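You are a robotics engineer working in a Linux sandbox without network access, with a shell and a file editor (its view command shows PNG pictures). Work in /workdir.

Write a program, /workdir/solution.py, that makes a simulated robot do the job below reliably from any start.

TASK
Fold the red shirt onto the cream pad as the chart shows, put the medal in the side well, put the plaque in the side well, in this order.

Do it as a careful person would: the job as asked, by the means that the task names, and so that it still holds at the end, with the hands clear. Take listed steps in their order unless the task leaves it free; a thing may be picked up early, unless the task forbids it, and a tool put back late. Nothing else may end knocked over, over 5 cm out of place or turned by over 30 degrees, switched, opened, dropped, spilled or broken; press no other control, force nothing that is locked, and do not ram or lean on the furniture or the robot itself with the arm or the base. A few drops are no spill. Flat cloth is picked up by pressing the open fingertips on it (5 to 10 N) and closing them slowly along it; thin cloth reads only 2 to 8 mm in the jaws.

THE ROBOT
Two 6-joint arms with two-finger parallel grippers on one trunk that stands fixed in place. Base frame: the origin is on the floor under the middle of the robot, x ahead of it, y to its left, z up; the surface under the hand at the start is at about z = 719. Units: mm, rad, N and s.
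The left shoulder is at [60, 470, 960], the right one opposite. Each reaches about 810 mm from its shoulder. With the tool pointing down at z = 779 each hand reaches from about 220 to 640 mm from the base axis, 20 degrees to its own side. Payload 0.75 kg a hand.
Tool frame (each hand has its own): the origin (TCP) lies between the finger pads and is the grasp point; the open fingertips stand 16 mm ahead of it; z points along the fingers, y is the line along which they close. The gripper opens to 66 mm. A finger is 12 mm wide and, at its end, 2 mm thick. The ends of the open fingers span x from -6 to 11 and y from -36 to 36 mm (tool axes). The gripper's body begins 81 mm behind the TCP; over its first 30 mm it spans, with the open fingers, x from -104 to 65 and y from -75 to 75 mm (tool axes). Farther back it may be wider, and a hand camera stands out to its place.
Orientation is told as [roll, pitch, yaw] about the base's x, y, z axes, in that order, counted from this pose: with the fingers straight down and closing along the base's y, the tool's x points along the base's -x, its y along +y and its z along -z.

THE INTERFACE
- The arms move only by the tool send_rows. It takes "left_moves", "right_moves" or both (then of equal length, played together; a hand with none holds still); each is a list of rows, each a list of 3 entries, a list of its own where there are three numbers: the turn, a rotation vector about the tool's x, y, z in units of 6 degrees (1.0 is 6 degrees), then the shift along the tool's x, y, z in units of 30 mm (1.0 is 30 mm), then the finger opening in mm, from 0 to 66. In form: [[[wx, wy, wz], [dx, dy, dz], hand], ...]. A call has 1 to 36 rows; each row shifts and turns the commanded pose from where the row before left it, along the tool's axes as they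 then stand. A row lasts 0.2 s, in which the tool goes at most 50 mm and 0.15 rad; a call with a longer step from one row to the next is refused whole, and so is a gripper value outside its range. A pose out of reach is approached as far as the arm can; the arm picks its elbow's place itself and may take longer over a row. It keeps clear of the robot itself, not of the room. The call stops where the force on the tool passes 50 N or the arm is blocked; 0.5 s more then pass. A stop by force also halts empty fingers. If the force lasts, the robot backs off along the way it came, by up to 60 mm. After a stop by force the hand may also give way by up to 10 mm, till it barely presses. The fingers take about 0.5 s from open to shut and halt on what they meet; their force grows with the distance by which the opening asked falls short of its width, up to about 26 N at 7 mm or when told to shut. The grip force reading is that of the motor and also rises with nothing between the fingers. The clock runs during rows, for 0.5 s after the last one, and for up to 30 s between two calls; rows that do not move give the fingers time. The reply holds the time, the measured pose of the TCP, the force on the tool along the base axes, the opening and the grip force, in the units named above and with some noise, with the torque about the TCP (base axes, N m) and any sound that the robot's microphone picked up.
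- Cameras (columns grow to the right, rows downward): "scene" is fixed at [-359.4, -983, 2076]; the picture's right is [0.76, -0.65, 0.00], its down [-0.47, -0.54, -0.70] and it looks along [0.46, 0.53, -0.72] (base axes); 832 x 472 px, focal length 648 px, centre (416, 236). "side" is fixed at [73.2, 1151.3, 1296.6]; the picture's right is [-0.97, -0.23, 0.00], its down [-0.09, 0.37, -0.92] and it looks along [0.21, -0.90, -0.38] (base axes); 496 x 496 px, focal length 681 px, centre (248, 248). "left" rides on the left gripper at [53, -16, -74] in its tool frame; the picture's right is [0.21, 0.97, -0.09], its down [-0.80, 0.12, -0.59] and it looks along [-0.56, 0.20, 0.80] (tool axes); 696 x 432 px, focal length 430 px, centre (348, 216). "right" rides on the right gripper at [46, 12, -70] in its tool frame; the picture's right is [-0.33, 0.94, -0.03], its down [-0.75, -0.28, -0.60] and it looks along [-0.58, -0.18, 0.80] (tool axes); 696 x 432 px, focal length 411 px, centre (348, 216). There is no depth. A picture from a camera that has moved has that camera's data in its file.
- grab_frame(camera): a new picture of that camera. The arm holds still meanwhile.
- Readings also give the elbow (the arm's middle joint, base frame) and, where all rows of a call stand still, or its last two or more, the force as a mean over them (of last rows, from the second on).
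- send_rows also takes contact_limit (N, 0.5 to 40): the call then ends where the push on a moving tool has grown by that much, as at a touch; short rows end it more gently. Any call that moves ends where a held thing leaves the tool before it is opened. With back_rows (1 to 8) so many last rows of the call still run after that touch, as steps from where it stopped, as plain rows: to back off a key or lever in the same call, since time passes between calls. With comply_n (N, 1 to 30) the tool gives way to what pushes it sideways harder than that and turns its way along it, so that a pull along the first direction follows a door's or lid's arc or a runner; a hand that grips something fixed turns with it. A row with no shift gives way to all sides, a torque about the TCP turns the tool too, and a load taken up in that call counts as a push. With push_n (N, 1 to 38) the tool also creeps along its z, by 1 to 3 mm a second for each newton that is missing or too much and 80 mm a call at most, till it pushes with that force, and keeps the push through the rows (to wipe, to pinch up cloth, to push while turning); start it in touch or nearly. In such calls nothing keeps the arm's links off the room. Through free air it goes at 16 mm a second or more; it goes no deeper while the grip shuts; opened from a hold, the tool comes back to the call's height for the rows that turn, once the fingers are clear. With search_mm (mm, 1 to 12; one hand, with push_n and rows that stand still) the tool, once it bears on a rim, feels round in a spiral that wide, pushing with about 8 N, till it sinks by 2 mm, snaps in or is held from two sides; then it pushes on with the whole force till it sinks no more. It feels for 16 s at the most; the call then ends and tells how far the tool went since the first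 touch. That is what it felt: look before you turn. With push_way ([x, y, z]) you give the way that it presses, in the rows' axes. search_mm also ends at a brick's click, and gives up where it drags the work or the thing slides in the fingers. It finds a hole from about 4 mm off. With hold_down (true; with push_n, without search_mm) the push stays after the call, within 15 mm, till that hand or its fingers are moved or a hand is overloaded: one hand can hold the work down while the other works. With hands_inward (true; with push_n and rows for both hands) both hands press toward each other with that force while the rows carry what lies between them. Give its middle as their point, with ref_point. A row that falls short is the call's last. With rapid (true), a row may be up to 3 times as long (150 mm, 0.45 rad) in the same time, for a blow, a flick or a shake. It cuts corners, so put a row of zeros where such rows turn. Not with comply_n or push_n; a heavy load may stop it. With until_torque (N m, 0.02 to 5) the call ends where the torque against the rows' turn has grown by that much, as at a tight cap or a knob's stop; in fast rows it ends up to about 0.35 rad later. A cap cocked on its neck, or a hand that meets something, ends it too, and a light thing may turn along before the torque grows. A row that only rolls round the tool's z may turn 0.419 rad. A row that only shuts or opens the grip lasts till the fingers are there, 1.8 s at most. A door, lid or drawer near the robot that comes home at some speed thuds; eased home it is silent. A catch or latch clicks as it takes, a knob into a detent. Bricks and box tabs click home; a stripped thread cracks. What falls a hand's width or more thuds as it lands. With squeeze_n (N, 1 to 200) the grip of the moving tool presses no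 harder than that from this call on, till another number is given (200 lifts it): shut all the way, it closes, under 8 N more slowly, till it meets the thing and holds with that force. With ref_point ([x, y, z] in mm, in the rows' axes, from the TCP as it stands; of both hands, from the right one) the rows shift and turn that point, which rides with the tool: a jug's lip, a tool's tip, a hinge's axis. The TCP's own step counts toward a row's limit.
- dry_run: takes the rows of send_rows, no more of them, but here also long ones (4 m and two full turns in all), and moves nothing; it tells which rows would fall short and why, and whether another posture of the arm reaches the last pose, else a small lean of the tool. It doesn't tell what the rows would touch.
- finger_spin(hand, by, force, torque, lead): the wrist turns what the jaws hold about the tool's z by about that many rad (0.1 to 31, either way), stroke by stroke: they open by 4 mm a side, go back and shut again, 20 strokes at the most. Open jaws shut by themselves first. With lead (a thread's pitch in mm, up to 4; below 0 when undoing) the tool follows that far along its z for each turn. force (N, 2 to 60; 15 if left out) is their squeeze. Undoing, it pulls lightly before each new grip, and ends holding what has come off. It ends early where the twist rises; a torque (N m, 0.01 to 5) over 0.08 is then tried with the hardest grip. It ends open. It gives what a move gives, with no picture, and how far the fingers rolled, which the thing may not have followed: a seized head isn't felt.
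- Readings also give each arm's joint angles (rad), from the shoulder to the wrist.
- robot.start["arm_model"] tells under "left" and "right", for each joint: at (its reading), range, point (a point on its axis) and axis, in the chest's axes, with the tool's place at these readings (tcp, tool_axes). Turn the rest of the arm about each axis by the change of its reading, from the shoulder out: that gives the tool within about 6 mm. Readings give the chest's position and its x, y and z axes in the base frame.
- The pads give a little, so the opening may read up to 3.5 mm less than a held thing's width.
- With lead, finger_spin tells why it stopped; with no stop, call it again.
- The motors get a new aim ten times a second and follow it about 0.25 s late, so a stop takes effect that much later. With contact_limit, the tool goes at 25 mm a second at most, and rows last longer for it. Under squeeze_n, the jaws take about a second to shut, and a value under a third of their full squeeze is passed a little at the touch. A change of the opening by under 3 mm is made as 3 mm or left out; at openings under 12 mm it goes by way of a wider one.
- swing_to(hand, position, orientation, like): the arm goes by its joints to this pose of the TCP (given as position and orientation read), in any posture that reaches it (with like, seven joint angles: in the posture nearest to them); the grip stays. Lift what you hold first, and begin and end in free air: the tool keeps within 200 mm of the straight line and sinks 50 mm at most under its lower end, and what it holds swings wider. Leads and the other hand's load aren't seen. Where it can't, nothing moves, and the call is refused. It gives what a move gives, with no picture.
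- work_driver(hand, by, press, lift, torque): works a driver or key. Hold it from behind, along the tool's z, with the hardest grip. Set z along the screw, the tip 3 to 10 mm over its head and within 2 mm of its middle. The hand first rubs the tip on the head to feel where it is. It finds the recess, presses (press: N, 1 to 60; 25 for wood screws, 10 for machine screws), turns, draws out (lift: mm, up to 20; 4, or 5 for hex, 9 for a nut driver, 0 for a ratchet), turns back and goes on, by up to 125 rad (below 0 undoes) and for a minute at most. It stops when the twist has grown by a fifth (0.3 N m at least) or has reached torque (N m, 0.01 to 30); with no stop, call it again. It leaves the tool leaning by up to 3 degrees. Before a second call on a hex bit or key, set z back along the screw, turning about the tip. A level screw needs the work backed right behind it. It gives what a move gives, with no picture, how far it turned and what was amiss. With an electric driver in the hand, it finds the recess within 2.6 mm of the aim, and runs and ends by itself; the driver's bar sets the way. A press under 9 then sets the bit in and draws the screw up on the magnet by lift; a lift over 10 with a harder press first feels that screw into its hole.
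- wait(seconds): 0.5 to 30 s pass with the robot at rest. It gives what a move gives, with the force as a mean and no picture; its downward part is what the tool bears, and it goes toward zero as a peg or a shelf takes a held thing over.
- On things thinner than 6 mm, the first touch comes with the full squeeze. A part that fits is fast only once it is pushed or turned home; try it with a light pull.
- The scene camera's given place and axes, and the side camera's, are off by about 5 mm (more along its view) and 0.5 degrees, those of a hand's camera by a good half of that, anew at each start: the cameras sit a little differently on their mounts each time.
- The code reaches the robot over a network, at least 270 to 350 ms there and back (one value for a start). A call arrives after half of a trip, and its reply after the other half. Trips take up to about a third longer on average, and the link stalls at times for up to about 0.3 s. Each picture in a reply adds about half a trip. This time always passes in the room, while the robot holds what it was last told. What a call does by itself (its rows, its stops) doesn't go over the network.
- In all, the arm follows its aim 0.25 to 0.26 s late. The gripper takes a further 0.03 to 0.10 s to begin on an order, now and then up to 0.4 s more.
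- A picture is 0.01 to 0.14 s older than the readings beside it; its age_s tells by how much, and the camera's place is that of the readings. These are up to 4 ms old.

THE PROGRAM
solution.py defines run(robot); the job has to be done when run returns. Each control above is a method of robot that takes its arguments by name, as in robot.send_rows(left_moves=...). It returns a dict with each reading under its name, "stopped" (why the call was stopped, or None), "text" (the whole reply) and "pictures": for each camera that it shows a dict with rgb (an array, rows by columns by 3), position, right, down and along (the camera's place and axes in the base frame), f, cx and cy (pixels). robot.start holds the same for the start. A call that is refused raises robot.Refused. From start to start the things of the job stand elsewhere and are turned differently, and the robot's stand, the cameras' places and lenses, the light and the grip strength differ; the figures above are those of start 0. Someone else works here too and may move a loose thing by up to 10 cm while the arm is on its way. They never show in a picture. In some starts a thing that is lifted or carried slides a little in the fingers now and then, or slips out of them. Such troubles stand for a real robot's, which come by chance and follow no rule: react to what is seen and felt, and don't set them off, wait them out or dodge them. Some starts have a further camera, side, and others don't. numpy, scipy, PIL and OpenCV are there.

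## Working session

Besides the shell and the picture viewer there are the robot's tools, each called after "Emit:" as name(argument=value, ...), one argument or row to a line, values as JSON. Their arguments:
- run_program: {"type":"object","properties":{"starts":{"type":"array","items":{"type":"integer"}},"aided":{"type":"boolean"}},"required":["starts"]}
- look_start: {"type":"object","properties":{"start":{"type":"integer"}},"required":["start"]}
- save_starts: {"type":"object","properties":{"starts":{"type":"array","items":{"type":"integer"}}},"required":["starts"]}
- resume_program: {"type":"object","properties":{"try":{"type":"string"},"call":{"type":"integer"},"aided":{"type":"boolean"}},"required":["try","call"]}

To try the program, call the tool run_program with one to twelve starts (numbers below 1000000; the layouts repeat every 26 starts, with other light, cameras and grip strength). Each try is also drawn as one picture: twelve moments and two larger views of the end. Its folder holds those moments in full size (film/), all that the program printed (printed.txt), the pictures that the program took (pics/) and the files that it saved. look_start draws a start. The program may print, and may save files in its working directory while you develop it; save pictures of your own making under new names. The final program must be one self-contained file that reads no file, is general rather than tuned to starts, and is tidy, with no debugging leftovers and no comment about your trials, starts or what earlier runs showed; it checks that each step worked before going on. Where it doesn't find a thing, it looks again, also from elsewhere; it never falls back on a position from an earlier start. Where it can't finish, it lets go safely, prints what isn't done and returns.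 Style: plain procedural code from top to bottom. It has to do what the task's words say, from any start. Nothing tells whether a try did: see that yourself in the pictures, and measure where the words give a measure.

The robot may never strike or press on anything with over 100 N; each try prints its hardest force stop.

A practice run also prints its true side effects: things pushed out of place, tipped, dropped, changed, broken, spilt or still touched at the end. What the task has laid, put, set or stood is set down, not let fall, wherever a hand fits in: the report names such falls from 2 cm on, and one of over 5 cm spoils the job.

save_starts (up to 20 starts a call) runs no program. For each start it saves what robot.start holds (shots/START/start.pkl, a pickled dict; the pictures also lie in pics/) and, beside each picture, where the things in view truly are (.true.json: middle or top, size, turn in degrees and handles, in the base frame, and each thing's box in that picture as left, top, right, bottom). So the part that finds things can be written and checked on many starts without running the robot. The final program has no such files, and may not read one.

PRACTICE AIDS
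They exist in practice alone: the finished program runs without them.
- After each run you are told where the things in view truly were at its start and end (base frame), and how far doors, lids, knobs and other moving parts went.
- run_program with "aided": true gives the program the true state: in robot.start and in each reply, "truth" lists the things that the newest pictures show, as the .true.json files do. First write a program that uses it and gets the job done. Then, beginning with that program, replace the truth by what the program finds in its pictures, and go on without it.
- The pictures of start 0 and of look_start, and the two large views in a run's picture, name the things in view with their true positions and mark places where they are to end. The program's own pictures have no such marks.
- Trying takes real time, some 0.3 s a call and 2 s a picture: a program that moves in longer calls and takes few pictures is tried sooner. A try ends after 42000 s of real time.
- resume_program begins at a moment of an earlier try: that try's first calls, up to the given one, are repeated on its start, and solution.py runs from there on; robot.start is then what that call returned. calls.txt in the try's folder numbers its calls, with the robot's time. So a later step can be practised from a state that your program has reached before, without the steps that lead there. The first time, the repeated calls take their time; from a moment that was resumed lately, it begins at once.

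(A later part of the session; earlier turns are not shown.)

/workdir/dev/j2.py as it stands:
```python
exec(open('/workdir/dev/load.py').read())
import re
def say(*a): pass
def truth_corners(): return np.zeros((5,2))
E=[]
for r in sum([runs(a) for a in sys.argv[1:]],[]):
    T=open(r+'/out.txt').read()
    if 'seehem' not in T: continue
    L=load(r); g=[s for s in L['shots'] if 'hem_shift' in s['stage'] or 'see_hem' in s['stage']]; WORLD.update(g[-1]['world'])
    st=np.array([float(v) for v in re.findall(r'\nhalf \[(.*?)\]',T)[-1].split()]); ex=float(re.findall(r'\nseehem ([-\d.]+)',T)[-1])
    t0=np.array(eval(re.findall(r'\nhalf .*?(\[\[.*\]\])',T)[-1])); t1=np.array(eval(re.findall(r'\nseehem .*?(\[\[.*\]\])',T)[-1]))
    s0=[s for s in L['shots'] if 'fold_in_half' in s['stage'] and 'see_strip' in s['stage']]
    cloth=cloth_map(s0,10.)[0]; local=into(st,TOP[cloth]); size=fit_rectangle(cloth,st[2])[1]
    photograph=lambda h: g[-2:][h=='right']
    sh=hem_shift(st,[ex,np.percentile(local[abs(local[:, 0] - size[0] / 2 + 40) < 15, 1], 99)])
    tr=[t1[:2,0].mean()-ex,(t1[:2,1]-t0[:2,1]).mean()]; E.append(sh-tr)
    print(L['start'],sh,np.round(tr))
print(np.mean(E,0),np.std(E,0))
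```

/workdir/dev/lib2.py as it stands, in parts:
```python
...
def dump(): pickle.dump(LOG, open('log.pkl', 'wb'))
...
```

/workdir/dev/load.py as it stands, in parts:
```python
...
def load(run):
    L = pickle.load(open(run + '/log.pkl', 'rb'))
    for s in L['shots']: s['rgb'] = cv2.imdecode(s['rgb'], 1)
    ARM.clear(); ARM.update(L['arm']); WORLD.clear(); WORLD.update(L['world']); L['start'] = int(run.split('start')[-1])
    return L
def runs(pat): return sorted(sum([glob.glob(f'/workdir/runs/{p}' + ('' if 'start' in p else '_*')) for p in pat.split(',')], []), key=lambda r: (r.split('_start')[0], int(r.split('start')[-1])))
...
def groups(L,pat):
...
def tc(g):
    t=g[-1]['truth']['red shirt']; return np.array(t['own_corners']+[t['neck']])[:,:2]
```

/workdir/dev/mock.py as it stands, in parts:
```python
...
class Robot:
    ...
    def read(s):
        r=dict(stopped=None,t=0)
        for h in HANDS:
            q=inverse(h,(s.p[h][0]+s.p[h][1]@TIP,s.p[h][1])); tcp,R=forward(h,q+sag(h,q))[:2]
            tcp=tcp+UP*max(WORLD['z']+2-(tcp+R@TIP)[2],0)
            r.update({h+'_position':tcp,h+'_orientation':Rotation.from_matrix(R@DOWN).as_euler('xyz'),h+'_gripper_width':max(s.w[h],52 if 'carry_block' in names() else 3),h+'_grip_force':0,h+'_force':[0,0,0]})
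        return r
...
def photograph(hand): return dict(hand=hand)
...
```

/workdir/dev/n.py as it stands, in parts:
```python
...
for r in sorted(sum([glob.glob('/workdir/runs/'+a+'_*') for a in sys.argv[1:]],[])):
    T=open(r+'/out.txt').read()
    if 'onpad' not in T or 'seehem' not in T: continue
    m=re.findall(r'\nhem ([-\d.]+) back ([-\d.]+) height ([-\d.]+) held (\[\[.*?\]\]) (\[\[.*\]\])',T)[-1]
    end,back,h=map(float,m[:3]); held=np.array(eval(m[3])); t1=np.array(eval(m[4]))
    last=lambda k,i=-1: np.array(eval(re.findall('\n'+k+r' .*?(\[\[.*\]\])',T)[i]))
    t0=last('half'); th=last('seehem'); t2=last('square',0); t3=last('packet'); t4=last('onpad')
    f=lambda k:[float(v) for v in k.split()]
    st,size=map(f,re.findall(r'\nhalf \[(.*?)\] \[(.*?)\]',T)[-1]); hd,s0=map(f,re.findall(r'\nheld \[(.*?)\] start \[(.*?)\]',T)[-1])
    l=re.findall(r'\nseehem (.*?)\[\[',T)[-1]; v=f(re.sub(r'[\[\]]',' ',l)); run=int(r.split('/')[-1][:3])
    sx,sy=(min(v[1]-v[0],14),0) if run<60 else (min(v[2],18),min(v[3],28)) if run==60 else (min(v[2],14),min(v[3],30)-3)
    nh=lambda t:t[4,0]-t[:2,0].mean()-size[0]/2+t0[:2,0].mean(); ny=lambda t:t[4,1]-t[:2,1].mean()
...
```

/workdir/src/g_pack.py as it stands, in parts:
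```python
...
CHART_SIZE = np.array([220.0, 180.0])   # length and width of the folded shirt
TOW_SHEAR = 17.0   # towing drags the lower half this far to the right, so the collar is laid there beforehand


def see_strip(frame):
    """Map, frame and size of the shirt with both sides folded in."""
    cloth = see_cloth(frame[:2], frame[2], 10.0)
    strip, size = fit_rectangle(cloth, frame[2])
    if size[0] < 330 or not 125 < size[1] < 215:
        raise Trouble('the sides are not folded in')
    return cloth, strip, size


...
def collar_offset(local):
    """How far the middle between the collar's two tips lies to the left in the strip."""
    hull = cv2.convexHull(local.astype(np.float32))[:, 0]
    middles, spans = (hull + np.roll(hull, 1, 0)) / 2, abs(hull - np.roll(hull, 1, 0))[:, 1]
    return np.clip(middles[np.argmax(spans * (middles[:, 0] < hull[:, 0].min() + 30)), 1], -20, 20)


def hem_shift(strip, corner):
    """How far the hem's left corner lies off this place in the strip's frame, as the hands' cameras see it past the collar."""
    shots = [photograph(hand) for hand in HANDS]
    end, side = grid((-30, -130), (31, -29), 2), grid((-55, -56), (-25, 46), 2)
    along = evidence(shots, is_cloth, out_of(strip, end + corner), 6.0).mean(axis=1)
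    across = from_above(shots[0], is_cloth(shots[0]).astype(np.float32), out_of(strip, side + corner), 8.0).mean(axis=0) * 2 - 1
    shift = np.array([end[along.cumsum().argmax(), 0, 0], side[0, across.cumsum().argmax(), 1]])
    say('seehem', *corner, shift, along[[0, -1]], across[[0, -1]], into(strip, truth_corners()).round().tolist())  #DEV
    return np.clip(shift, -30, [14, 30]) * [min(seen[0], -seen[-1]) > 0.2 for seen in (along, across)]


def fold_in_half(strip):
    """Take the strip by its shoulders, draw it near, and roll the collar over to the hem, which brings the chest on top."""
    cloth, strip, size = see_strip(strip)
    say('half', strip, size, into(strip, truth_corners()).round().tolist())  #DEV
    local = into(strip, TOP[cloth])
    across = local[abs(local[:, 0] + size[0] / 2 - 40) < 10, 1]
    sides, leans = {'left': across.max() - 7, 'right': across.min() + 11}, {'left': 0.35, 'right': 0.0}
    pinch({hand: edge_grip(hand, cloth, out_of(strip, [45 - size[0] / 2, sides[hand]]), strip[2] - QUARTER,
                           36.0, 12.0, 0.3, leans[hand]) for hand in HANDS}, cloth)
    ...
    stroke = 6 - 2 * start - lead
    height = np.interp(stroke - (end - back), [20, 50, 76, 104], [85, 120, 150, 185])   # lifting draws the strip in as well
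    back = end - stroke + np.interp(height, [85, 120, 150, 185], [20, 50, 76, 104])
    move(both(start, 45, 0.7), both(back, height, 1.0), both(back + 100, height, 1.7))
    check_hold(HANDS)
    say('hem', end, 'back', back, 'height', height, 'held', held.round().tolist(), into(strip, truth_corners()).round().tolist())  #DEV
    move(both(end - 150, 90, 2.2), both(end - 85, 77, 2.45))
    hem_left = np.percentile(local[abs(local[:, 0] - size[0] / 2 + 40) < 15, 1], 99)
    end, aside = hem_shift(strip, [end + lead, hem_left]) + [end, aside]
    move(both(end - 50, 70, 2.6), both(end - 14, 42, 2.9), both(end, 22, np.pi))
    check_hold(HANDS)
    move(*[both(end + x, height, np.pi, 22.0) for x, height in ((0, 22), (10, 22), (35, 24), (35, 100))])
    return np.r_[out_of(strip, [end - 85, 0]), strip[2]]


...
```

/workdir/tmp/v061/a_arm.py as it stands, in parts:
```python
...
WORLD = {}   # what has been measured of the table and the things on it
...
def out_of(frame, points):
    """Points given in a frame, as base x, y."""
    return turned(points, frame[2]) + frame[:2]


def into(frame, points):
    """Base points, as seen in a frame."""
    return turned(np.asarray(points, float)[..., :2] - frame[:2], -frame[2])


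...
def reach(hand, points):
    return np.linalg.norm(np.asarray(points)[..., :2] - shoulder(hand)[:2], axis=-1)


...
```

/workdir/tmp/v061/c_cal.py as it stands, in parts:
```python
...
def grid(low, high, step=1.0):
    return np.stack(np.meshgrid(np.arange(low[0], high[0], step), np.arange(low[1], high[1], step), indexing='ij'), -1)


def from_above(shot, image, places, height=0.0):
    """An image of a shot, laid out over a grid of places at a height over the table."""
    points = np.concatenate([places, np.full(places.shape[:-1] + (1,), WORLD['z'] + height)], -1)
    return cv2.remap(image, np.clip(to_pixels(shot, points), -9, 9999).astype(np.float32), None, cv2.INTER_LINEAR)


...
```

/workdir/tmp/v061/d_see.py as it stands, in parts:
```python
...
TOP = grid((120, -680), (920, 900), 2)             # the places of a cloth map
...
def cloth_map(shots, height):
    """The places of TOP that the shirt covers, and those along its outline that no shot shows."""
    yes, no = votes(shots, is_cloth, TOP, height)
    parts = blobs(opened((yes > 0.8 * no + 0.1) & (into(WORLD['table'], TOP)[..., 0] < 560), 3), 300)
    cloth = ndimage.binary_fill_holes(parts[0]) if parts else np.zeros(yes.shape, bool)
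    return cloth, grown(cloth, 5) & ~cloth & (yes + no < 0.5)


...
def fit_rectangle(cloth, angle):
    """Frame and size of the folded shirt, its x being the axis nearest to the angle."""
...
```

```bash
cd /workdir && cat > dev/j3.py <<'EOF'
exec(open('/workdir/dev/load.py').read())
import re
E=[]
for r in sum([runs(a) for a in sys.argv[1:]],[]):
    T=open(r+'/out.txt').read()
    if 'seehem' not in T or 'onpad' not in T: continue
    L=load(r); g=[s for s in L['shots'] if 'hem_shift' in s['stage'] or 'see_hem' in s['stage']][-2:]; WORLD.update(g[-1]['world'])
    st,size=[np.array([float(v) for v in k.split()]) for k in re.findall(r'\nhalf \[(.*?)\] \[(.*?)\]',T)[-1]]; ex=float(re.findall(r'\nseehem ([-\d.]+)',T)[-1])
    last=lambda k,i=-1: np.array(eval(re.findall('\n'+k+r' .*?(\[\[.*\]\])',T)[i]))
    t0,t1,t4=last('half'),last('seehem'),last('onpad')
    v=[float(k) for k in re.sub(r'[\[\]]',' ',re.findall(r'\nseehem (.*?)\[\[',T)[-1]).split()]; run=int(r.split('/')[-1][:3])
    sx=min(v[1]-v[0],14) if run<60 else min(v[2],18) if run==60 else min(v[2],14)
    G=out_of(st,grid((ex-36,-70),(ex+41,71),2)); e=[]
    for s in g:
        c,w=(from_above(s,t(s).astype(np.float32),G,6.) for t in (is_cloth,is_wood))
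        cs=(c-w).cumsum(0); ok=(cs.max(0)>3)&(cs.max(0)-cs[-1]>3); e.append(2*cs.argmax(0)[ok]-35.)
    off=size[0]/2-t0[:2,0].mean()
    pc=lambda a,p:np.percentile(a,p) if len(a)>5 else np.nan
    E.append([L['start'],t1[:2,0].mean()-ex,t1[:2,0].mean()-ex+off,sx-(t4[4,0]-t4[:2,0].mean()),sx-(t4[4,0]-t4[:2,0].mean()-off),sx,len(e[0]),len(e[1]),pc(e[0],10),pc(e[0],30),pc(e[0],50),pc(e[1],50),pc(np.r_[e[0],e[1]],15),pc(np.r_[e[0],e[1]],50),np.r_[e[0],e[1]].mean()])
E=np.array(E); np.set_printoptions(precision=2,suppress=True,linewidth=200)
for e in E: print(*['%5.0f'%v for v in e])
print(np.nanmean(E,0)); print(np.nanstd(E,0))
for k in (1,2,3,4): print(k,np.array([np.nanstd(E[:,j]-E[:,k]) for j in range(5,E.shape[1])]))
EOF
python3 dev/j3.py 059 060 061
```

```text
  443     6     6    13    13     8    59     0     9     9     9   nan     9     9    11
  444     1     6    -6    -1    14    46     0     7    11    14   nan     7    14    15
  446    15    14    40    39    10    46     0    11    11    15   nan    11    15    16
  449     4     2    14    12     0    66     0     1     6    15   nan     1    15    13
  453    -4     1     6    10    -2    57     0    -3    -1     1   nan    -3     1     3
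  455     5     8    23    26     6    53     0     5     6    13   nan     5    13    12
  457    -1     6    20    27    14    47     0     5     5     7   nan     5     7    12
  459     6     5    32    31    14    51     0    -9     9    11   nan     5    11    10
  461     6     3    10     6     4    57     0     3     5    11   nan     3    11    11
  463    10    10    26    26    14    48     0     9     9    13   nan     9    13    18
  466     7     3    18    14     6    54     0    -1    -1     3   nan    -1     3     5
  468     0     6    22    28     7    65    11     1     7    15     5     1    12    13
  469    -4     4     8    16    13    40     0    -3    -3     5   nan    -3     5     6
  470    -1     8    -2     7    13    22     8     7     9     9    15     8    11    12
  474     2     6    10    14     1    46     0     3     5     8   nan     3     8     9
  475     8    10    20    23    18    43     0     7     9     9   nan     7     9    16
  476     5     3    21    19    18    48     0     7     9    11   nan     7    11    18
  477    -3    -1    22    23    -5    39     0    -1    -1    -1   nan    -1    -1     2
  479    -4    -2     5     6    -1    61     3    -3    -1     1   nan    -1     1     3
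  484    -8    -2    -2     4     9    46    13    -6    -1     6     3    -4     5     4
  485     6     5    26    25     9    30     2     3     5     9   nan     3     9     9
  489    -3    -3    15    15    -3    49    22    -7    -1     1    -3    -5    -1     2
  492    14     8    37    31    11    44    15    13    13    13    13    13    13    14
  471    -5    -3    -1     2    -2    71     0    -3    -3     3   nan    -3     3     2
  472    -6    -1    12    17    14    54     0    -7     4    11   nan    -7    11     8
  473    -6    -3    20    23    -2    54     0    -3    -1     7   nan    -3     7     6
  478     7    20    41    54    10    38     0     9     9    11   nan     9    11    14
  480     1    -4    21    16     8    45     0    -7    -1     1   nan    -7     1     2
  481     9     9    25    25     8    67     0     9    13    19   nan     9    19    18
  482    11     6    22    17    14    43     0     9     9    15   nan     9    15    16
  483    -2     5    28    35    14    61     0    11    13    15   nan    11    15    16
  486     1     3     9    11    14    50     0     1     1     9   nan     1     9     9
  487    15     9    44    38    10    37     0     8    11    15   nan     9    15    17
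  488    -0     4    16    20    10    45     1    -0     5     7   nan     1     7     7
  490    -1     3    12    16    14    51     0     7    11    15   nan     7    15    14
[471.57   2.59   4.42  17.87  19.7    8.29  49.51   2.14   2.63   5.45   9.31   6.6    3.29   9.2   10.33]
[13.78  6.19  5.15 12.02 11.53  6.34 10.24  5.12  6.04  5.04  5.09  6.62  5.49  5.15  5.2 ]
1 [ 7.22 12.97  8.56  4.98  4.76  5.33  6.6   4.33  5.28  4.59]
2 [ 5.93 12.81  7.85  4.06  3.83  4.48  3.36  3.41  4.41  3.69]
3 [12.35 17.05 13.44 11.   10.49 11.03 15.61 10.39 11.12 10.55]
4 [11.65 16.94 13.01 10.62 10.11 10.65 11.92 10.05 10.75 10.2 ]
```

```bash
cd /workdir && cat > dev/raw.py <<'EOF'
# overview pictures of a clean run, laid out from above with the uncorrected camera data
import glob,sys,json,cv2,numpy as np
ims=[]; S=int(sys.argv[3]); C=int(sys.argv[2])
for f in sorted(glob.glob('/workdir/runs/'+sys.argv[1]+'/pics/*t.png')):
    c=json.load(open(f[:-3]+'json')); p=np.array(c['position']); A=np.array([c['right'],c['down'],c['along']])
    if int(f.split('/')[-1][:3])<70 or p[2]<1050: continue
    ray=A.T@[0,-.12,1]; g=p+ray*(735-p[2])/ray[2]
    X,Y=np.meshgrid(np.linspace(300,-300,S),np.linspace(300,-300,S),indexing='ij'); P=(np.dstack([X+g[0],Y+g[1],0*X+735])-p)@A.T
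    im=cv2.remap(cv2.imread(f),(P[...,:2]/P[...,2:]*c['f']+[c['cx'],c['cy']]).astype(np.float32),None,cv2.INTER_LINEAR)
    if (im[...,2]>1.7*im[...,1].astype(float)+5).mean()<.05: continue
    cv2.putText(im,f.split('/')[-1][:5],(3,15),0,.5,(255,255,0),2); ims.append(im)
ims=eval('ims['+(sys.argv[4] if len(sys.argv)>4 else ':')+']')
while len(ims)%C: ims.append(ims[0]*0)
cv2.imwrite('/workdir/tmp/m.png',np.vstack([np.hstack(ims[i:i+C]) for i in range(0,len(ims),C)]))
EOF
python3 dev/raw.py 062_start1346 6 240 :18; for d in runs/0[3-6]*_start*; do n=${d##*start}; [ $((n%26)) = 20 ] && echo $d $(grep -h "^far" $d/out.txt 2>/dev/null| cut -c1-160); done
```

```text
runs/039_start20
runs/040_start20 far [292.3 129.58 0.13] collar 133.36998314463096 D,B [[ 152.32 -0. ]
runs/041_start20
runs/042_start20
runs/043_start20 far [325.26 144.65 -0.06] collar 158.21570963009006 D,B [[ 242.35 0. ]
runs/044_start20 far [331.84 138.25 -0.03] collar 221.85254974279655 D,B [[ 197.25 0. ]
runs/045_start20
runs/046_start20 far [325.89 84.68 -0.09] collar 165.30146367122606 D,B [[252.0, -0.0], [313.0, -322.0]] [[59.0, 19.0], [251.0, -12.0], [297.0, -337.0], [139.0, -249.0], [68.0
runs/047_start20 far [333.36 74.69 -0.12] collar 121.14704926224995 D,B [[302.0, -0.0], [334.0, -291.0]] [[42.0, 55.0], [267.0, -0.0], [321.0, -307.0], [127.0, -290.0], [74.0,
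runs/048_start20 far [336.93 139.77 -0.09] collar 108.51491361978626 D,B [[246.0, -0.0], [317.0, -339.0]] [[45.0, 15.0], [248.0, -8.0], [304.0, -355.0], [140.0, -327.0], [49.0,
runs/050_start306 far [335.23 107.17 -0.07] D,B [[229.0, -0.0], [318.0, -320.0]] [[44.0, -4.0], [220.0, -5.0], [305.0, -330.0], [145.0, -331.0], [61.0, -413.0]]
runs/051_start332 far [403.35 92.97 -0.28] D,B [[236.0, 0.0], [306.0, -313.0]] [[-26.0, 11.0], [189.0, -6.0], [296.0, -328.0], [152.0, -292.0], [48.0, -399.0]]
runs/055_start358 far [327.5 112.57 -0.07] D,B [[230.0, -0.0], [333.0, -315.0]] [[52.0, 11.0], [230.0, -6.0], [321.0, -330.0], [134.0, -321.0], [77.0, -418.0]]
runs/056_start384 far [325.01 101.25 -0.05] D,B [[216.0, 0.0], [332.0, -319.0]] [[49.0, 19.0], [204.0, -26.0], [321.0, -331.0], [141.0, -314.0], [69.0, -407.0]]
runs/057_start436 far [323.54 109.94 -0.05] D,B [[237.0, -0.0], [326.0, -330.0]] [[52.0, 9.0], [233.0, -9.0], [314.0, -343.0], [141.0, -320.0], [65.0, -417.0]]
runs/061_start488 far [325.85 76.23 -0.06] D,B [[199.0, -0.0], [322.0, -297.0]] [[29.0, 52.0], [178.0, -3.0], [310.0, -310.0], [139.0, -290.0], [58.0, -382.0]]
runs/062_start1346
```

View /workdir/tmp/m.png

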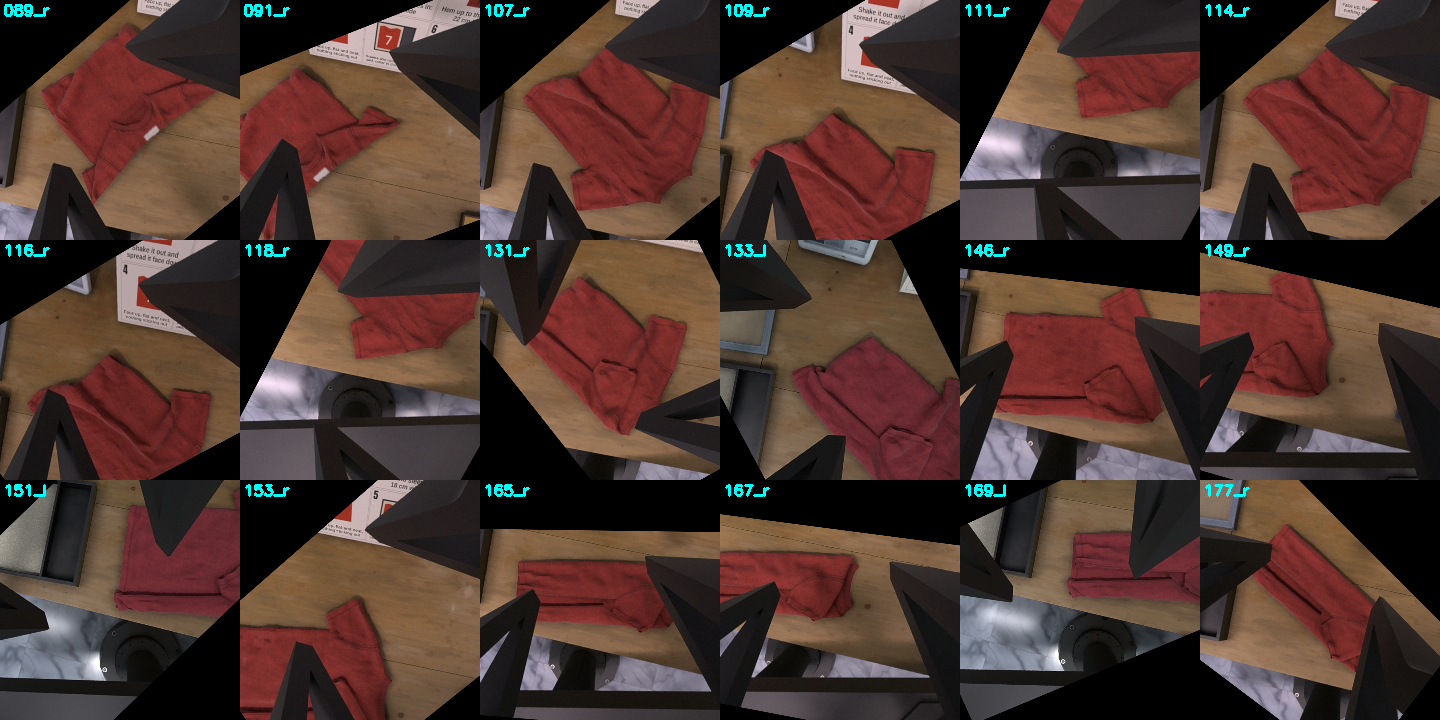

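```bash
cd /workdir && cat > dev/j4.py <<'EOF'
exec(open('/workdir/dev/load.py').read())
import re,pickle
rows=[]
for r in sum([runs(a) for a in sys.argv[1:]],[]):
    T=open(r+'/out.txt').read()
    if 'seehem' not in T or 'onpad' not in T: continue
    L=load(r); g=[s for s in L['shots'] if 'hem_shift' in s['stage'] or 'see_hem' in s['stage']][-2:]; WORLD.update(g[-1]['world'])
    f=lambda k:np.array([float(v) for v in k.split()])
    st,size=map(f,re.findall(r'\nhalf \[(.*?)\] \[(.*?)\]',T)[-1]); hd,s0=map(f,re.findall(r'\nheld \[(.*?)\] start \[(.*?)\]',T)[-1])
    last=lambda k,i=-1: np.array(eval(re.findall('\n'+k+r' .*(\[\[.*\]\])',T)[i]))
    m=re.findall(r'\nhem ([-\d.]+) back ([-\d.]+) height ([-\d.]+) held (\[\[.*?\]\])',T)[-1]; end,back,h=map(float,m[:3]); held=np.array(eval(m[3]))
    tf,t0,t1,t3,t4=last('far'),last('half'),last('seehem'),last('packet'),last('onpad')
    v=f(re.sub(r'[\[\]]',' ',re.findall(r'\nseehem (.*?)\[\[',T)[-1])); run=int(r.split('/')[-1][:3]); ex=v[0]
    sx,sy=(min(v[1]-v[0],14),-14) if run<60 else (min(v[2],18),min(v[3],28)-14) if run==60 else (min(v[2],14),min(v[3],30)-17) if run==61 else (v[2],v[3]+float(re.findall(r'\naside ([-\d.]+)',T)[-1]))
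    G=out_of(st,grid((ex-36,-70),(ex+41,71),2)); e=[]
    for s in g:
        c,w=(from_above(s,t(s).astype(np.float32),G,6.) for t in (is_cloth,is_wood))
        cs=(c-w).cumsum(0); ok=(cs.max(0)>3)&(cs.max(0)-cs[-1]>3); e.append(2*cs.argmax(0)[ok]-35.)
    local=into(st,TOP[cloth_map([s for s in L['shots'] if 'fold_in_half' in s['stage'] and 'see_strip' in s['stage']],10.)[0]])
    co=collar_offset(local); off=size[0]/2-t0[:2,0].mean(); start=held[:,0].mean()
    ge=groups(L,'smooth')[-1]; WORLD.update(ge[-1]['world']); c=cloth_map(ge,32)[0]; pk,sz=fit_rectangle(c,WORLD['pad'][2]); F=into(pk,TOP[c]); N=into(pk,L['truth']['red shirt']['neck'])
    ny=lambda t:t[4,1]-t[:2,1].mean(); hem=np.percentile(e[0],20)+ex
    if run<62: sy-=.3*co
    rows.append(dict(start=L['start'],lay=L['start']%26,nearflap=tf[0,0],nf0=size[1]/2-t0[0,1],ff0=size[1]/2+t0[1,1],gap4=t4[0,1]-t4[1,1],d=held[0,0]-held[1,0],h=h,co=co,w=size[1],L=size[0],px=s0[0],py=s0[1],pad=np.degrees(WORLD['pad'][2]),
       tipR=start-local[local[:,1]<co,0].min(),tipL=start-local[local[:,1]>co,0].min(),hem=hem-ex,hemm=e[0].mean(),lead=hem-end-sx,
       nh=t4[4,0]-t4[:2,0].mean()-off,Ne=N[0]-sz[0]/2,outF=F[:,0].max()-sz[0]/2,ey=sy-(t1[:2,1].mean()-t0[:2,1].mean()),S=ny(t4)-ny(t0),Wh=np.ptp(F[:,1]),outS=abs(F[:,1]).max()-sz[1]/2,Ny=N[1]))
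D={k:np.array([r[k] for r in rows],float) for k in rows[0]}; pickle.dump(D,open('/workdir/tmp/D.pkl','wb'))
print(*['%4s'%k[:4] for k in D])
for r in sorted(rows,key=lambda r:r['nh']): print(*['%4.0f'%v for v in r.values()])
print(*['%4.0f'%v.mean() for v in D.values()]); print(*['%4.1f'%v.std() for v in D.values()])
EOF
cat > dev/j5.py <<'EOF'
import pickle,itertools,numpy as np
np.set_printoptions(precision=2,suppress=True,linewidth=200)
D=pickle.load(open('/workdir/tmp/D.pkl','rb')); D['A']=D['nh']+D['lead']; D['B']=D['S']-D['ey']; D['ex']=D['Wh']-D['w']; D['ey2']=D['ey']**2/10; D['S2']=D['S']**2/10; D['Sco']=D['S']*D['co']/10
for y,c in (('A','d h co w L px py pad tipR tipL hem hemm'),('outF','d h co w L px py pad tipR tipL hem lead'),('outF','d co nh tipR tipL'),('B','d h co w L px py pad tipR tipL nf0 ff0'),('ex','S S2 Sco co')):
    print(y,'mean %.1f sd %.1f'%(D[y].mean(),D[y].std()))
    for n in (1,2,3,4):
        res=[]
        for cc in itertools.combinations(c.split(),n):
            A=np.array([D[k] for k in cc]+[np.ones(len(D[y]))]).T; w=np.linalg.lstsq(A,D[y],rcond=None)[0]; H=np.diag(A@np.linalg.pinv(A)); res.append((((A@w-D[y])/(1-H)).std().round(1),cc,w))
        print('   ',*min(res,key=lambda a:a[0]))
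EOF
python3 dev/j4.py 059 060 061; python3 dev/j5.py
```

```text
star  lay near  nf0  ff0 gap4    d    h   co    w    L   px   py  pad tipR tipL  hem hemm lead   nh   Ne outF   ey    S   Wh outS   Ny
 478   10   64   65   56   56   13  125    6  164  428 -191 -517   21   34   22    9   14   22  -44  -35    5  -20  -10  187    7    2
 446    4   46   43   67   75    9  128   -8  171  420    0 -422    4   29   25   11   16   23  -29  -39    6   -0   24  206   11   18
 477    9   34   39   96   28   28   85    1  165  419  -89 -361    4   39   25   -1    2   33  -28  -39    4    1   14  192   14   17
 487   19   65   66   46   69   13  112  -12  168  421  -28 -365   11   28   25   11   17   24  -28  -32    8  -21    2  194    9   -7
 473    5   67   74   56   37   15  113  -11  164  421  -20 -429  -13   17   21   -1    6   25  -25  -20    7  -12    6  190    8   -6
 483   15   57   63   62   37   11   85   -6  156  422   13 -332   -9   28   24   13   16   21  -21  -19    3  -17   -5  174    5   -4
 468    0   52   56   66   44   18   88   -8  160  426   -7 -406   -4   31   23    1   15   19  -21  -22    4  -11   -1  184   10   -6
 492   24   50   45   70   65   26   85    7  164  405 -186 -428   -3   31   18   13   14   30  -20  -31    3  -11    1  195    9    3
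 455   13   43   46   77   56   20  106   -9  170  429  -35 -410    9   33   27    5   12   25  -20  -18    4   -9    4  193    8    1
 489   21   43   43   79   49   18   85   -1  154  425    5 -346  -10   28   21   -5    4   23  -18  -25    4  -15   12  181    9    7
 459   17   63   61   77   27   39   85    6  153  424 -104 -496   17   45   31    5   10   24  -17  -24   18  -36  -46  197   21  -23
 481   13   54   46   65   61   27  106   -7  165  421  -34 -427    9   30   27    9   18   30  -17  -21    3  -12    4  186    4   -1
 485   17   49   56   63   68   23  112  -14  165  424 -132 -498   17   24   25    5    9   23  -16  -14    9   10   10  196   14    3
 457   15   54   58   61   65    8   85   14  166  423   16 -335   -9   33   23    5   12   12  -13  -12    7  -20   -8  186    3    7
 474    6   58   53   69   61   21   94    4  160  423   -2 -510    4   35   23    3    9   28  -13  -16   13   -1   30  203    9   29
 453   11   55   56   71   69   16   85    0  164  427    6 -386   -7   31   22   -3    3   24  -12   -9    5  -35  -31  213   15  -19
 463   21   46   47   84   35   17   85    7  166  423   16 -342  -10   33   25    9   18   20  -12  -24    7    2   23  193   11   23
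 449    7   53   46   76   69   28   85   -8  175  426   19 -529  -10   35   30    1   13   30  -12  -23    6  -40  -18  212   13  -15
 488   20   29   43   44  155   10   85   20  169  405  -65 -350  -10   32   25    5    7   17  -10   -2   12  -18    4  237   30    5
 466   24   60   58   42  108   24  104  -18  165  421 -148 -409   -3   31   30   -1    5   20   -8  -11   17   -4   12  188    6  -18
 480   12   47   41   84   39   15  115   -5  158  425   -6 -460  -11   28   19   -7    2    9   -8  -23    7   -8   14  180    6   13
 479   11   53   66   72   58   17   85   -8  172  418    0 -380   -7   30   24   -1    3   25   -7   -5    7   17   46  230   25   18
 443    1   35   43   55   96    9   85   12  170  415  -17 -457   -1   32   20    9   11   23   -5   -2    6  -24  -27  208    8   -7
 475    7   47   53   79   47   14   89    3  174  426    4 -529  -10   35   27    9   16   15   -5  -17   14   32   50  227   18   23
 471    3   72   65   72   20   -2   87   15  152  421   16 -294   -2   23   16   -3    2   18   -4   -6    7  -26   -2  170    4   20
 472    4   59   53   82   36   18   90   -3  161  430   16 -453    4   31   25   -5    8    6   -3   -8   12  -11   14  189    6    5
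 469    1   58   63   70   49   13  102    2  163  431  -16 -423   -1   32   25   -3    6    8   -3   -1    5  -15   -7  187    3   -2
 482   14   45   51   66   51    6   85    9  169  415   10 -399    3   29   23    9   16   15   -3   -4    7  -15   -1  188    3    3
 490   22   81   74   64   15   10   85   -3  152  424    9 -303   -5   19   25    7   14   15   -2   -4    8  -16    2  172    7   -7
 461   19   30   28   58   50   18  103   -9  163  419  -41 -371   11   28   23    5   11   26   -2   -4    8  -28   -6  195   10  -20
 476    8   59   64   66   53   13   85   -8  170  420  -19 -437    1   32   28    7   18   13   -1  -11    6    4   10  200    9   11
 486   18   67   66   55   41   12   89   -9  169  429  -63 -422    7   31   30    1    9   10    3   -7   13   -9   10  197    8   -1
 484   16   61   65   65   45   18  120  -17  162  425  -51 -411   -5   29   26   -3    4   13    5    2   20   32   46  230   19    7
 470    2   62   66   56   42   23   92  -19  162  426  -19 -381  -11   33   30    7   10   22    6    2   20   -8   -1  198   10  -20
 444    2   44   56   57   73   35   85    3  166  410    1 -391  -11   41   24    9   15   27   15    5   10  -30  -40  200    8  -32
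 472   12   53   55   67   56   17   95   -2  164  422  -33 -412   -1   31   25    4   10   21  -11  -15    8  -11    4  197   10    1
13.8  7.2 11.4 10.6 11.7 25.6  8.1 13.3  9.7  5.8  6.1 56.3 61.2  9.0  5.1  3.5  5.5  5.1  6.8 11.6 11.8  4.7 16.3 21.1 15.8  6.1 14.4
A mean 9.1 sd 10.8
    10.6 ('h',) [-0.34 41.37]
    10.1 ('h', 'co') [-0.47 -0.41 53.22]
    9.7 ('d', 'L', 'px') [  0.66  -0.67   0.09 282.14]
    9.6 ('h', 'co', 'L', 'px') [ -0.37  -0.56  -0.77   0.04 368.27]
outF mean 8.4 sd 4.7
    4.3 ('tipL',) [ 0.71 -8.97]
    4.2 ('w', 'tipL') [-0.21  0.82 22.55]
    4.2 ('w', 'L', 'tipL') [-0.25 -0.14  0.92 84.56]
    4.1 ('w', 'L', 'tipL', 'lead') [ -0.25  -0.22   0.95  -0.19 121.24]
outF mean 8.4 sd 4.7
    4.3 ('nh',) [ 0.2 10.7]
    3.9 ('nh', 'tipL') [ 0.16  0.6  -4.33]
    4.1 ('d', 'nh', 'tipL') [ 0.03  0.17  0.56 -4.  ]
    4.2 ('d', 'nh', 'tipR', 'tipL') [ 0.02  0.17  0.03  0.55 -4.55]
B mean 14.5 sd 9.8
    9.6 ('tipR',) [-0.8  39.12]
    9.3 ('tipR', 'nf0') [-0.94 -0.26 57.79]
    9.3 ('d', 'co', 'nf0') [-0.64 -0.29 -0.28 40.15]
    9.2 ('d', 'co', 'tipR', 'nf0') [-0.42 -0.18 -0.48 -0.29 52.21]
ex mean 32.4 sd 13.0
    9.9 ('S2',) [ 0.13 26.58]
    10.0 ('S', 'S2') [ 0.08  0.12 26.5 ]
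    10.7 ('S', 'S2', 'Sco') [ 0.08  0.12 -0.03 26.46]
    11.8 ('S', 'S2', 'Sco', 'co') [ 0.09  0.12 -0.05  0.12 26.7 ]
```

```bash
cd /workdir && cat > tmp/w.py <<'EOF'
exec(open('/workdir/dev/load.py').read())
import re
rows=[]
for r in sum([runs(a) for a in ('055','056','057','059','060','061')],[]):
    T=open(r+'/out.txt').read()
    if '\nfar' not in T: continue
    f=lambda k:np.array([float(v) for v in k.split()])
    laid=f(re.findall(r'\nspread \[(.*?)\]',T)[0]); last=lambda k,i=-1: np.array(eval(re.findall('\n'+k+r' .*(\[\[.*\]\])',T)[i]))
    H=[f(a)[:2] for a in re.findall(r'wipe_collar/move .*?l \[(.*?)\]',T)]
    t0=last('spread',0); t1=last('sleeve'); tf=last('far'); D,B=np.array(eval(re.findall(r'D,B (\[\[.*?\]\])',T)[-1]))
    n=int(r.split('start')[-1]); rows.append([n%26,n,laid[2]*100,*into(laid,H[0]),reach('left',H[0]),*t0[4],*(t1-t0)[:2].ravel(),np.linalg.norm(t1[0]-t1[1]),*t1[4],*tf[0],D[0]])
R=np.array(rows); print('lay n ang holdx holdy reach neck0 dcorner0 dcorner1 hemlen neck1 nearcorner Dx')
for l in sorted(set(R[:,0]),key=lambda l:R[R[:,0]==l,4].mean()):
    q=R[R[:,0]==l]
    if q[:,4].mean()>-105:
        for row in q: print(*['%5.0f'%v for v in row])
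    else: print(*['%5.0f'%v for v in q.mean(0)],q[:,-3])
EOF
python3 tmp/w.py; grep -n "def at(" -A16 src/a_arm.py; grep -n "def within_reach" -A14 src/a_arm.py
```

```text
lay n ang holdx holdy reach neck0 dcorner0 dcorner1 hemlen neck1 nearcorner Dx
    6   413    48   290  -144   669   118  -226    -4    -3   -29     6   279  -126  -217    59    -0   223 [57. 62. 58.]
   19   474    46   301  -143   658   122  -226    -2    -2   -46    38   262  -121  -209    48     2   224 [30. 65.]
   18   486    48   299  -143   682   128  -221    -4    11   -27    -6   293  -126  -210    67    -9   208 [67.]
    7   432    45   303  -143   660   124  -220     1     0   -26     6   290  -114  -206    54     4   231 [61. 53. 47.]
   24   430    71   253  -143   695   110  -229   -24    -0   -30    -3   294  -131  -216    55    15   229 [48. 61. 56. 60. 50.]
   22   429    71   296  -143   712   119  -231   -13     4    -9    -4   276  -113  -231    63     8   221 [54. 54. 81.]
    2   427    45   308  -142   673   111  -236   -39    -8   -70    20   264  -151  -213    51     3   229 [47. 44. 62.]
    5   421    48   302  -142   664   112  -228    -2     3   -29    14   280  -128  -212    63    -2   222 [55. 68. 67.]
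    0   399    45   308  -142   664   113  -225    -5     2   -33     9   285  -118  -208    53     4   225 [46. 60. 52.]
   14   430    46   303  -142   656   122  -231     0     1   -41    32   269  -118  -215    54     7   231 [59. 57. 45.]
    3   398    71   293  -142   713   130  -227   -13     2   -11     2   294  -109  -228    64    12   233 [55. 52. 66. 74. 72.]
    8   476    48   312  -142   661   105  -224    -2     1   -30     8   294  -114  -201    59    11   223 [59.]
    4   420    46   312  -142   663   117  -222    -2     1   -35     7   281  -119  -200    49    12   227 [42. 46. 59.]
   10   426    47   298  -142   668   103  -229     0     6   -40     5   282  -123  -206    53     7   225 [45. 51. 64.]
   21   437    45   308  -142   696   121  -220   -10    -9   -52    32   261  -120  -191    45    19   233 [47. 46. 43.]
   11   427    45   310  -142   665   115  -231   -10     2   -47    15   281  -119  -206    55     6   233 [58. 55. 53.]
   16   432    51   295  -141   697    99  -230     1     4    -3    -5   285  -117  -216    54    -3   218 [60. 42. 61.]
   15   470    45   294  -141   678   109  -226   -10    -4   -37     6   286  -135  -203    56    -0   216 [54. 57.]
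   12   428    46   306  -141   658   121  -221     2     1   -39    15   284  -119  -201    55    10   227 [56. 61. 47.]
    9   416    45   297  -141   689   114  -222    -5    -5   -28    19   281  -126  -194    45    14   242 [48. 52. 34.]
   13   438    46   307  -141   656   108  -228    -7    -0   -40    22   270  -125  -200    49     9   232 [51. 43. 54.]
    1   426    46   299  -140   657   119  -227    -0    -1   -49    19   271  -128  -207    41    20   234 [31. 35. 58.]
   17   433    48   299  -140   687   123  -228    -1     6   -27    17   272  -111  -223    53    12   231 [46. 63. 49.]
   20   416    70   277  -139   712   105  -226   -10    10   -37     7   272  -136  -214    46    23   220 [52. 49. 52. 29.]
184:def at(hand, xy, height, yaw, opening=0.0, lean=0.2):
185-    """Pose at a height over the table."""
186-    way = bearing(hand, xy)
187-    yaw = way + np.clip(wrap(yaw - way), -2.85, 2.85)
188-    return within_reach(hand, (over(xy, height), tool_axes(yaw, lean, way), opening))
189-
190-
191-def level(hand, xy, yaw, opening, slack=0.8, lean=0.15):
192-    """Pose with both fingertips on the table, its yaw as near to the wish as the reach allows."""
193-    options = sorted(itertools.product(np.arange(-0.6, 0.95, 0.04), np.arange(-1.1, 1.11, 0.1)),
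194-                     key=lambda option: abs(option[0] - lean) + 0.3 * abs(option[1]) + 9 * max(abs(option[1]) - slack, 0))
195-    way = bearing(hand, xy)
196-    for short, (tilt, turn) in itertools.product(range(0, 50, 7), options):
197-        outward = np.sign(np.cos(yaw + turn - way))
198-        pose = over(xy - turned([short, 0], way)), tool_axes(yaw + turn, outward * tilt, yaw + turn), opening
199-        if feasible(hand, pose):
200-            return pose
171:def within_reach(hand, pose, spare=1.0):
172-    """The pose, with the tool leaning as far as the deck and the arm need, or else drawn toward the shoulder."""
173-    def misfit(q):
174-        point, R = pose_at(hand, q)
175-        return np.r_[(point - pose[0]) * [1, 1, 3], 8 * rotvec(R.T @ pose[1]), 3 * min(deck_gap((point, R)) - 16 * spare, 0)]
176-
177-    if feasible(hand, pose, spare):
178-        return pose
179-    low, high = LIMITS[0] + spare * SPARE, LIMITS[1] - spare * SPARE
180-    q = least_squares(misfit, np.clip(inverse(hand, pose), low, high), bounds=(low, high), ftol=1e-4, max_nfev=60).x
181-    return *pose_at(hand, q), pose[2]
182-
183-
184-def at(hand, xy, height, yaw, opening=0.0, lean=0.2):
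185-    """Pose at a height over the table."""
```

```bash
cd /workdir && cat > tmp/e.py <<'EOF'
p='/workdir/src/g_pack.py'; s=open(p).read()
a=s.index('def hem_shift'); b=s.index('def fold_in_half')
s=s[:a]+'''def hem_shift(strip, corner):
    """How far the hem's left corner lies off this place in the strip's frame, as the left camera sees it past the collar."""
    shot = photograph('left')

    def seen(test, places):
        return from_above(shot, test(shot).astype(np.float32), out_of(strip, places + corner), 7.0)

    end, side = grid((-35, -150), (42, -9), 2), grid((-55, -56), (-25, 46), 2)
    along = (seen(is_cloth, end) - seen(is_wood, end)).cumsum(axis=0)
    ends = end[along.argmax(axis=0), 0, 0][along.max(axis=0) > np.maximum(along[-1], 0) + 3]
    x = np.percentile(ends, 20) if len(ends) > 10 else 4.0   # raised flaps seem to reach farther than the flat part
    across = 2 * seen(is_cloth, side).mean(axis=0) - 1
    y = side[0, across.cumsum().argmax(), 1] if min(across[0], -across[-1]) > 0.2 else 0.0
    say('seehem', *corner, x, y, into(strip, truth_corners()).round().tolist())  #DEV
    return np.clip([x, y], -30, [16, 30])


'''+s[b:]
a="    end, aside = hem_shift(strip, [end + lead, hem_left]) + [end, aside]\n"
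assert a in s
s=s.replace(a,"    say('aside', aside)  #DEV\n    end, aside = hem_shift(strip, [end + lead, hem_left]) + [end + np.interp(height, [85, 125], [-1, 8]), aside]\n")
s=s.replace("TOW_SHEAR = 17.0","TOW_SHEAR = 16.0")
open(p,'w').write(s)
EOF
python3 tmp/e.py; sh dev/build.sh; python3 dev/j2.py 059 060 061 | tr '\n' ';'; timeout 300 python3 dev/mock.py 039_start0 | tail -2; sh dev/final.sh; cp solution.py tmp/final_2.py
```

```text
1528 solution.py
443 [7. 8.] [6. 7.];444 [ 5. 12.] [ 1. 15.];446 [ 9. -8.] [ 15. -11.];449 [-1. 28.] [ 4. 28.];453 [-5. 20.] [-4. 20.];455 [3. 0.] [ 5. -2.];457 [3. 4.] [-1.  2.];459 [ 3. 22.] [ 6. 20.];461 [ 3. 22.] [ 6. 17.];463 [  7. -14.] [ 10. -18.];466 [-3.  0.] [ 7. -4.];468 [-1. -6.] [ 0. -8.];469 [-5.  0.] [-4. -2.];470 [ 5. -2.] [-1.  4.];474 [ 1. 10.] [ 2. 14.];475 [  6.6 -14. ] [  8. -19.];476 [ 5. 12.] [ 5. 12.];477 [-3. 12.] [-3. 12.];479 [-3.  2.] [-4. -0.];484 [ -5. -10.] [ -8. -13.];485 [ 1. 10.] [6. 8.];489 [-7. -2.] [-3. -3.];492 [11.  2.] [14. -2.];471 [-5.  0.] [-5.  4.];472 [ -7. -14.] [ -6. -20.];473 [-3. 22.] [-6. 20.];478 [ 7. -2.] [7. 1.];480 [ -8.2 -18. ] [  1. -23.];481 [ 7. 10.] [9. 9.];482 [7. 2.] [11. -2.];483 [ 9.8 10. ] [-2. 12.];486 [ -1. -16.] [  1. -22.];487 [9. 4.] [15. 12.];488 [3. 0.] [-0. -5.];490 [5. 2.] [-1.  2.];[-0.9  1.2] [4.3 3.3];The shirt is 217 by 191 mm, 0 mm off the middle and 1 degrees askew; it sticks out by 1 mm at most.
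0 calls 166 rows 1085 {}
1450 solution.py
0
```

```bash
cd /workdir && sed -i 's/if len(ends) > 10 else 4.0 /if len(ends) > 10 else 0.0 /' src/g_pack.py && sh dev/final.sh; cp solution.py tmp/final_2.py; python3 -c "print([n%26 for n in (2081,2108,2136,2163,2191,2218,2246,2273,2301,2328,2360,2390)])"
```

```text
1450 solution.py
0
[1, 2, 4, 5, 7, 8, 10, 11, 13, 14, 20, 24]
```

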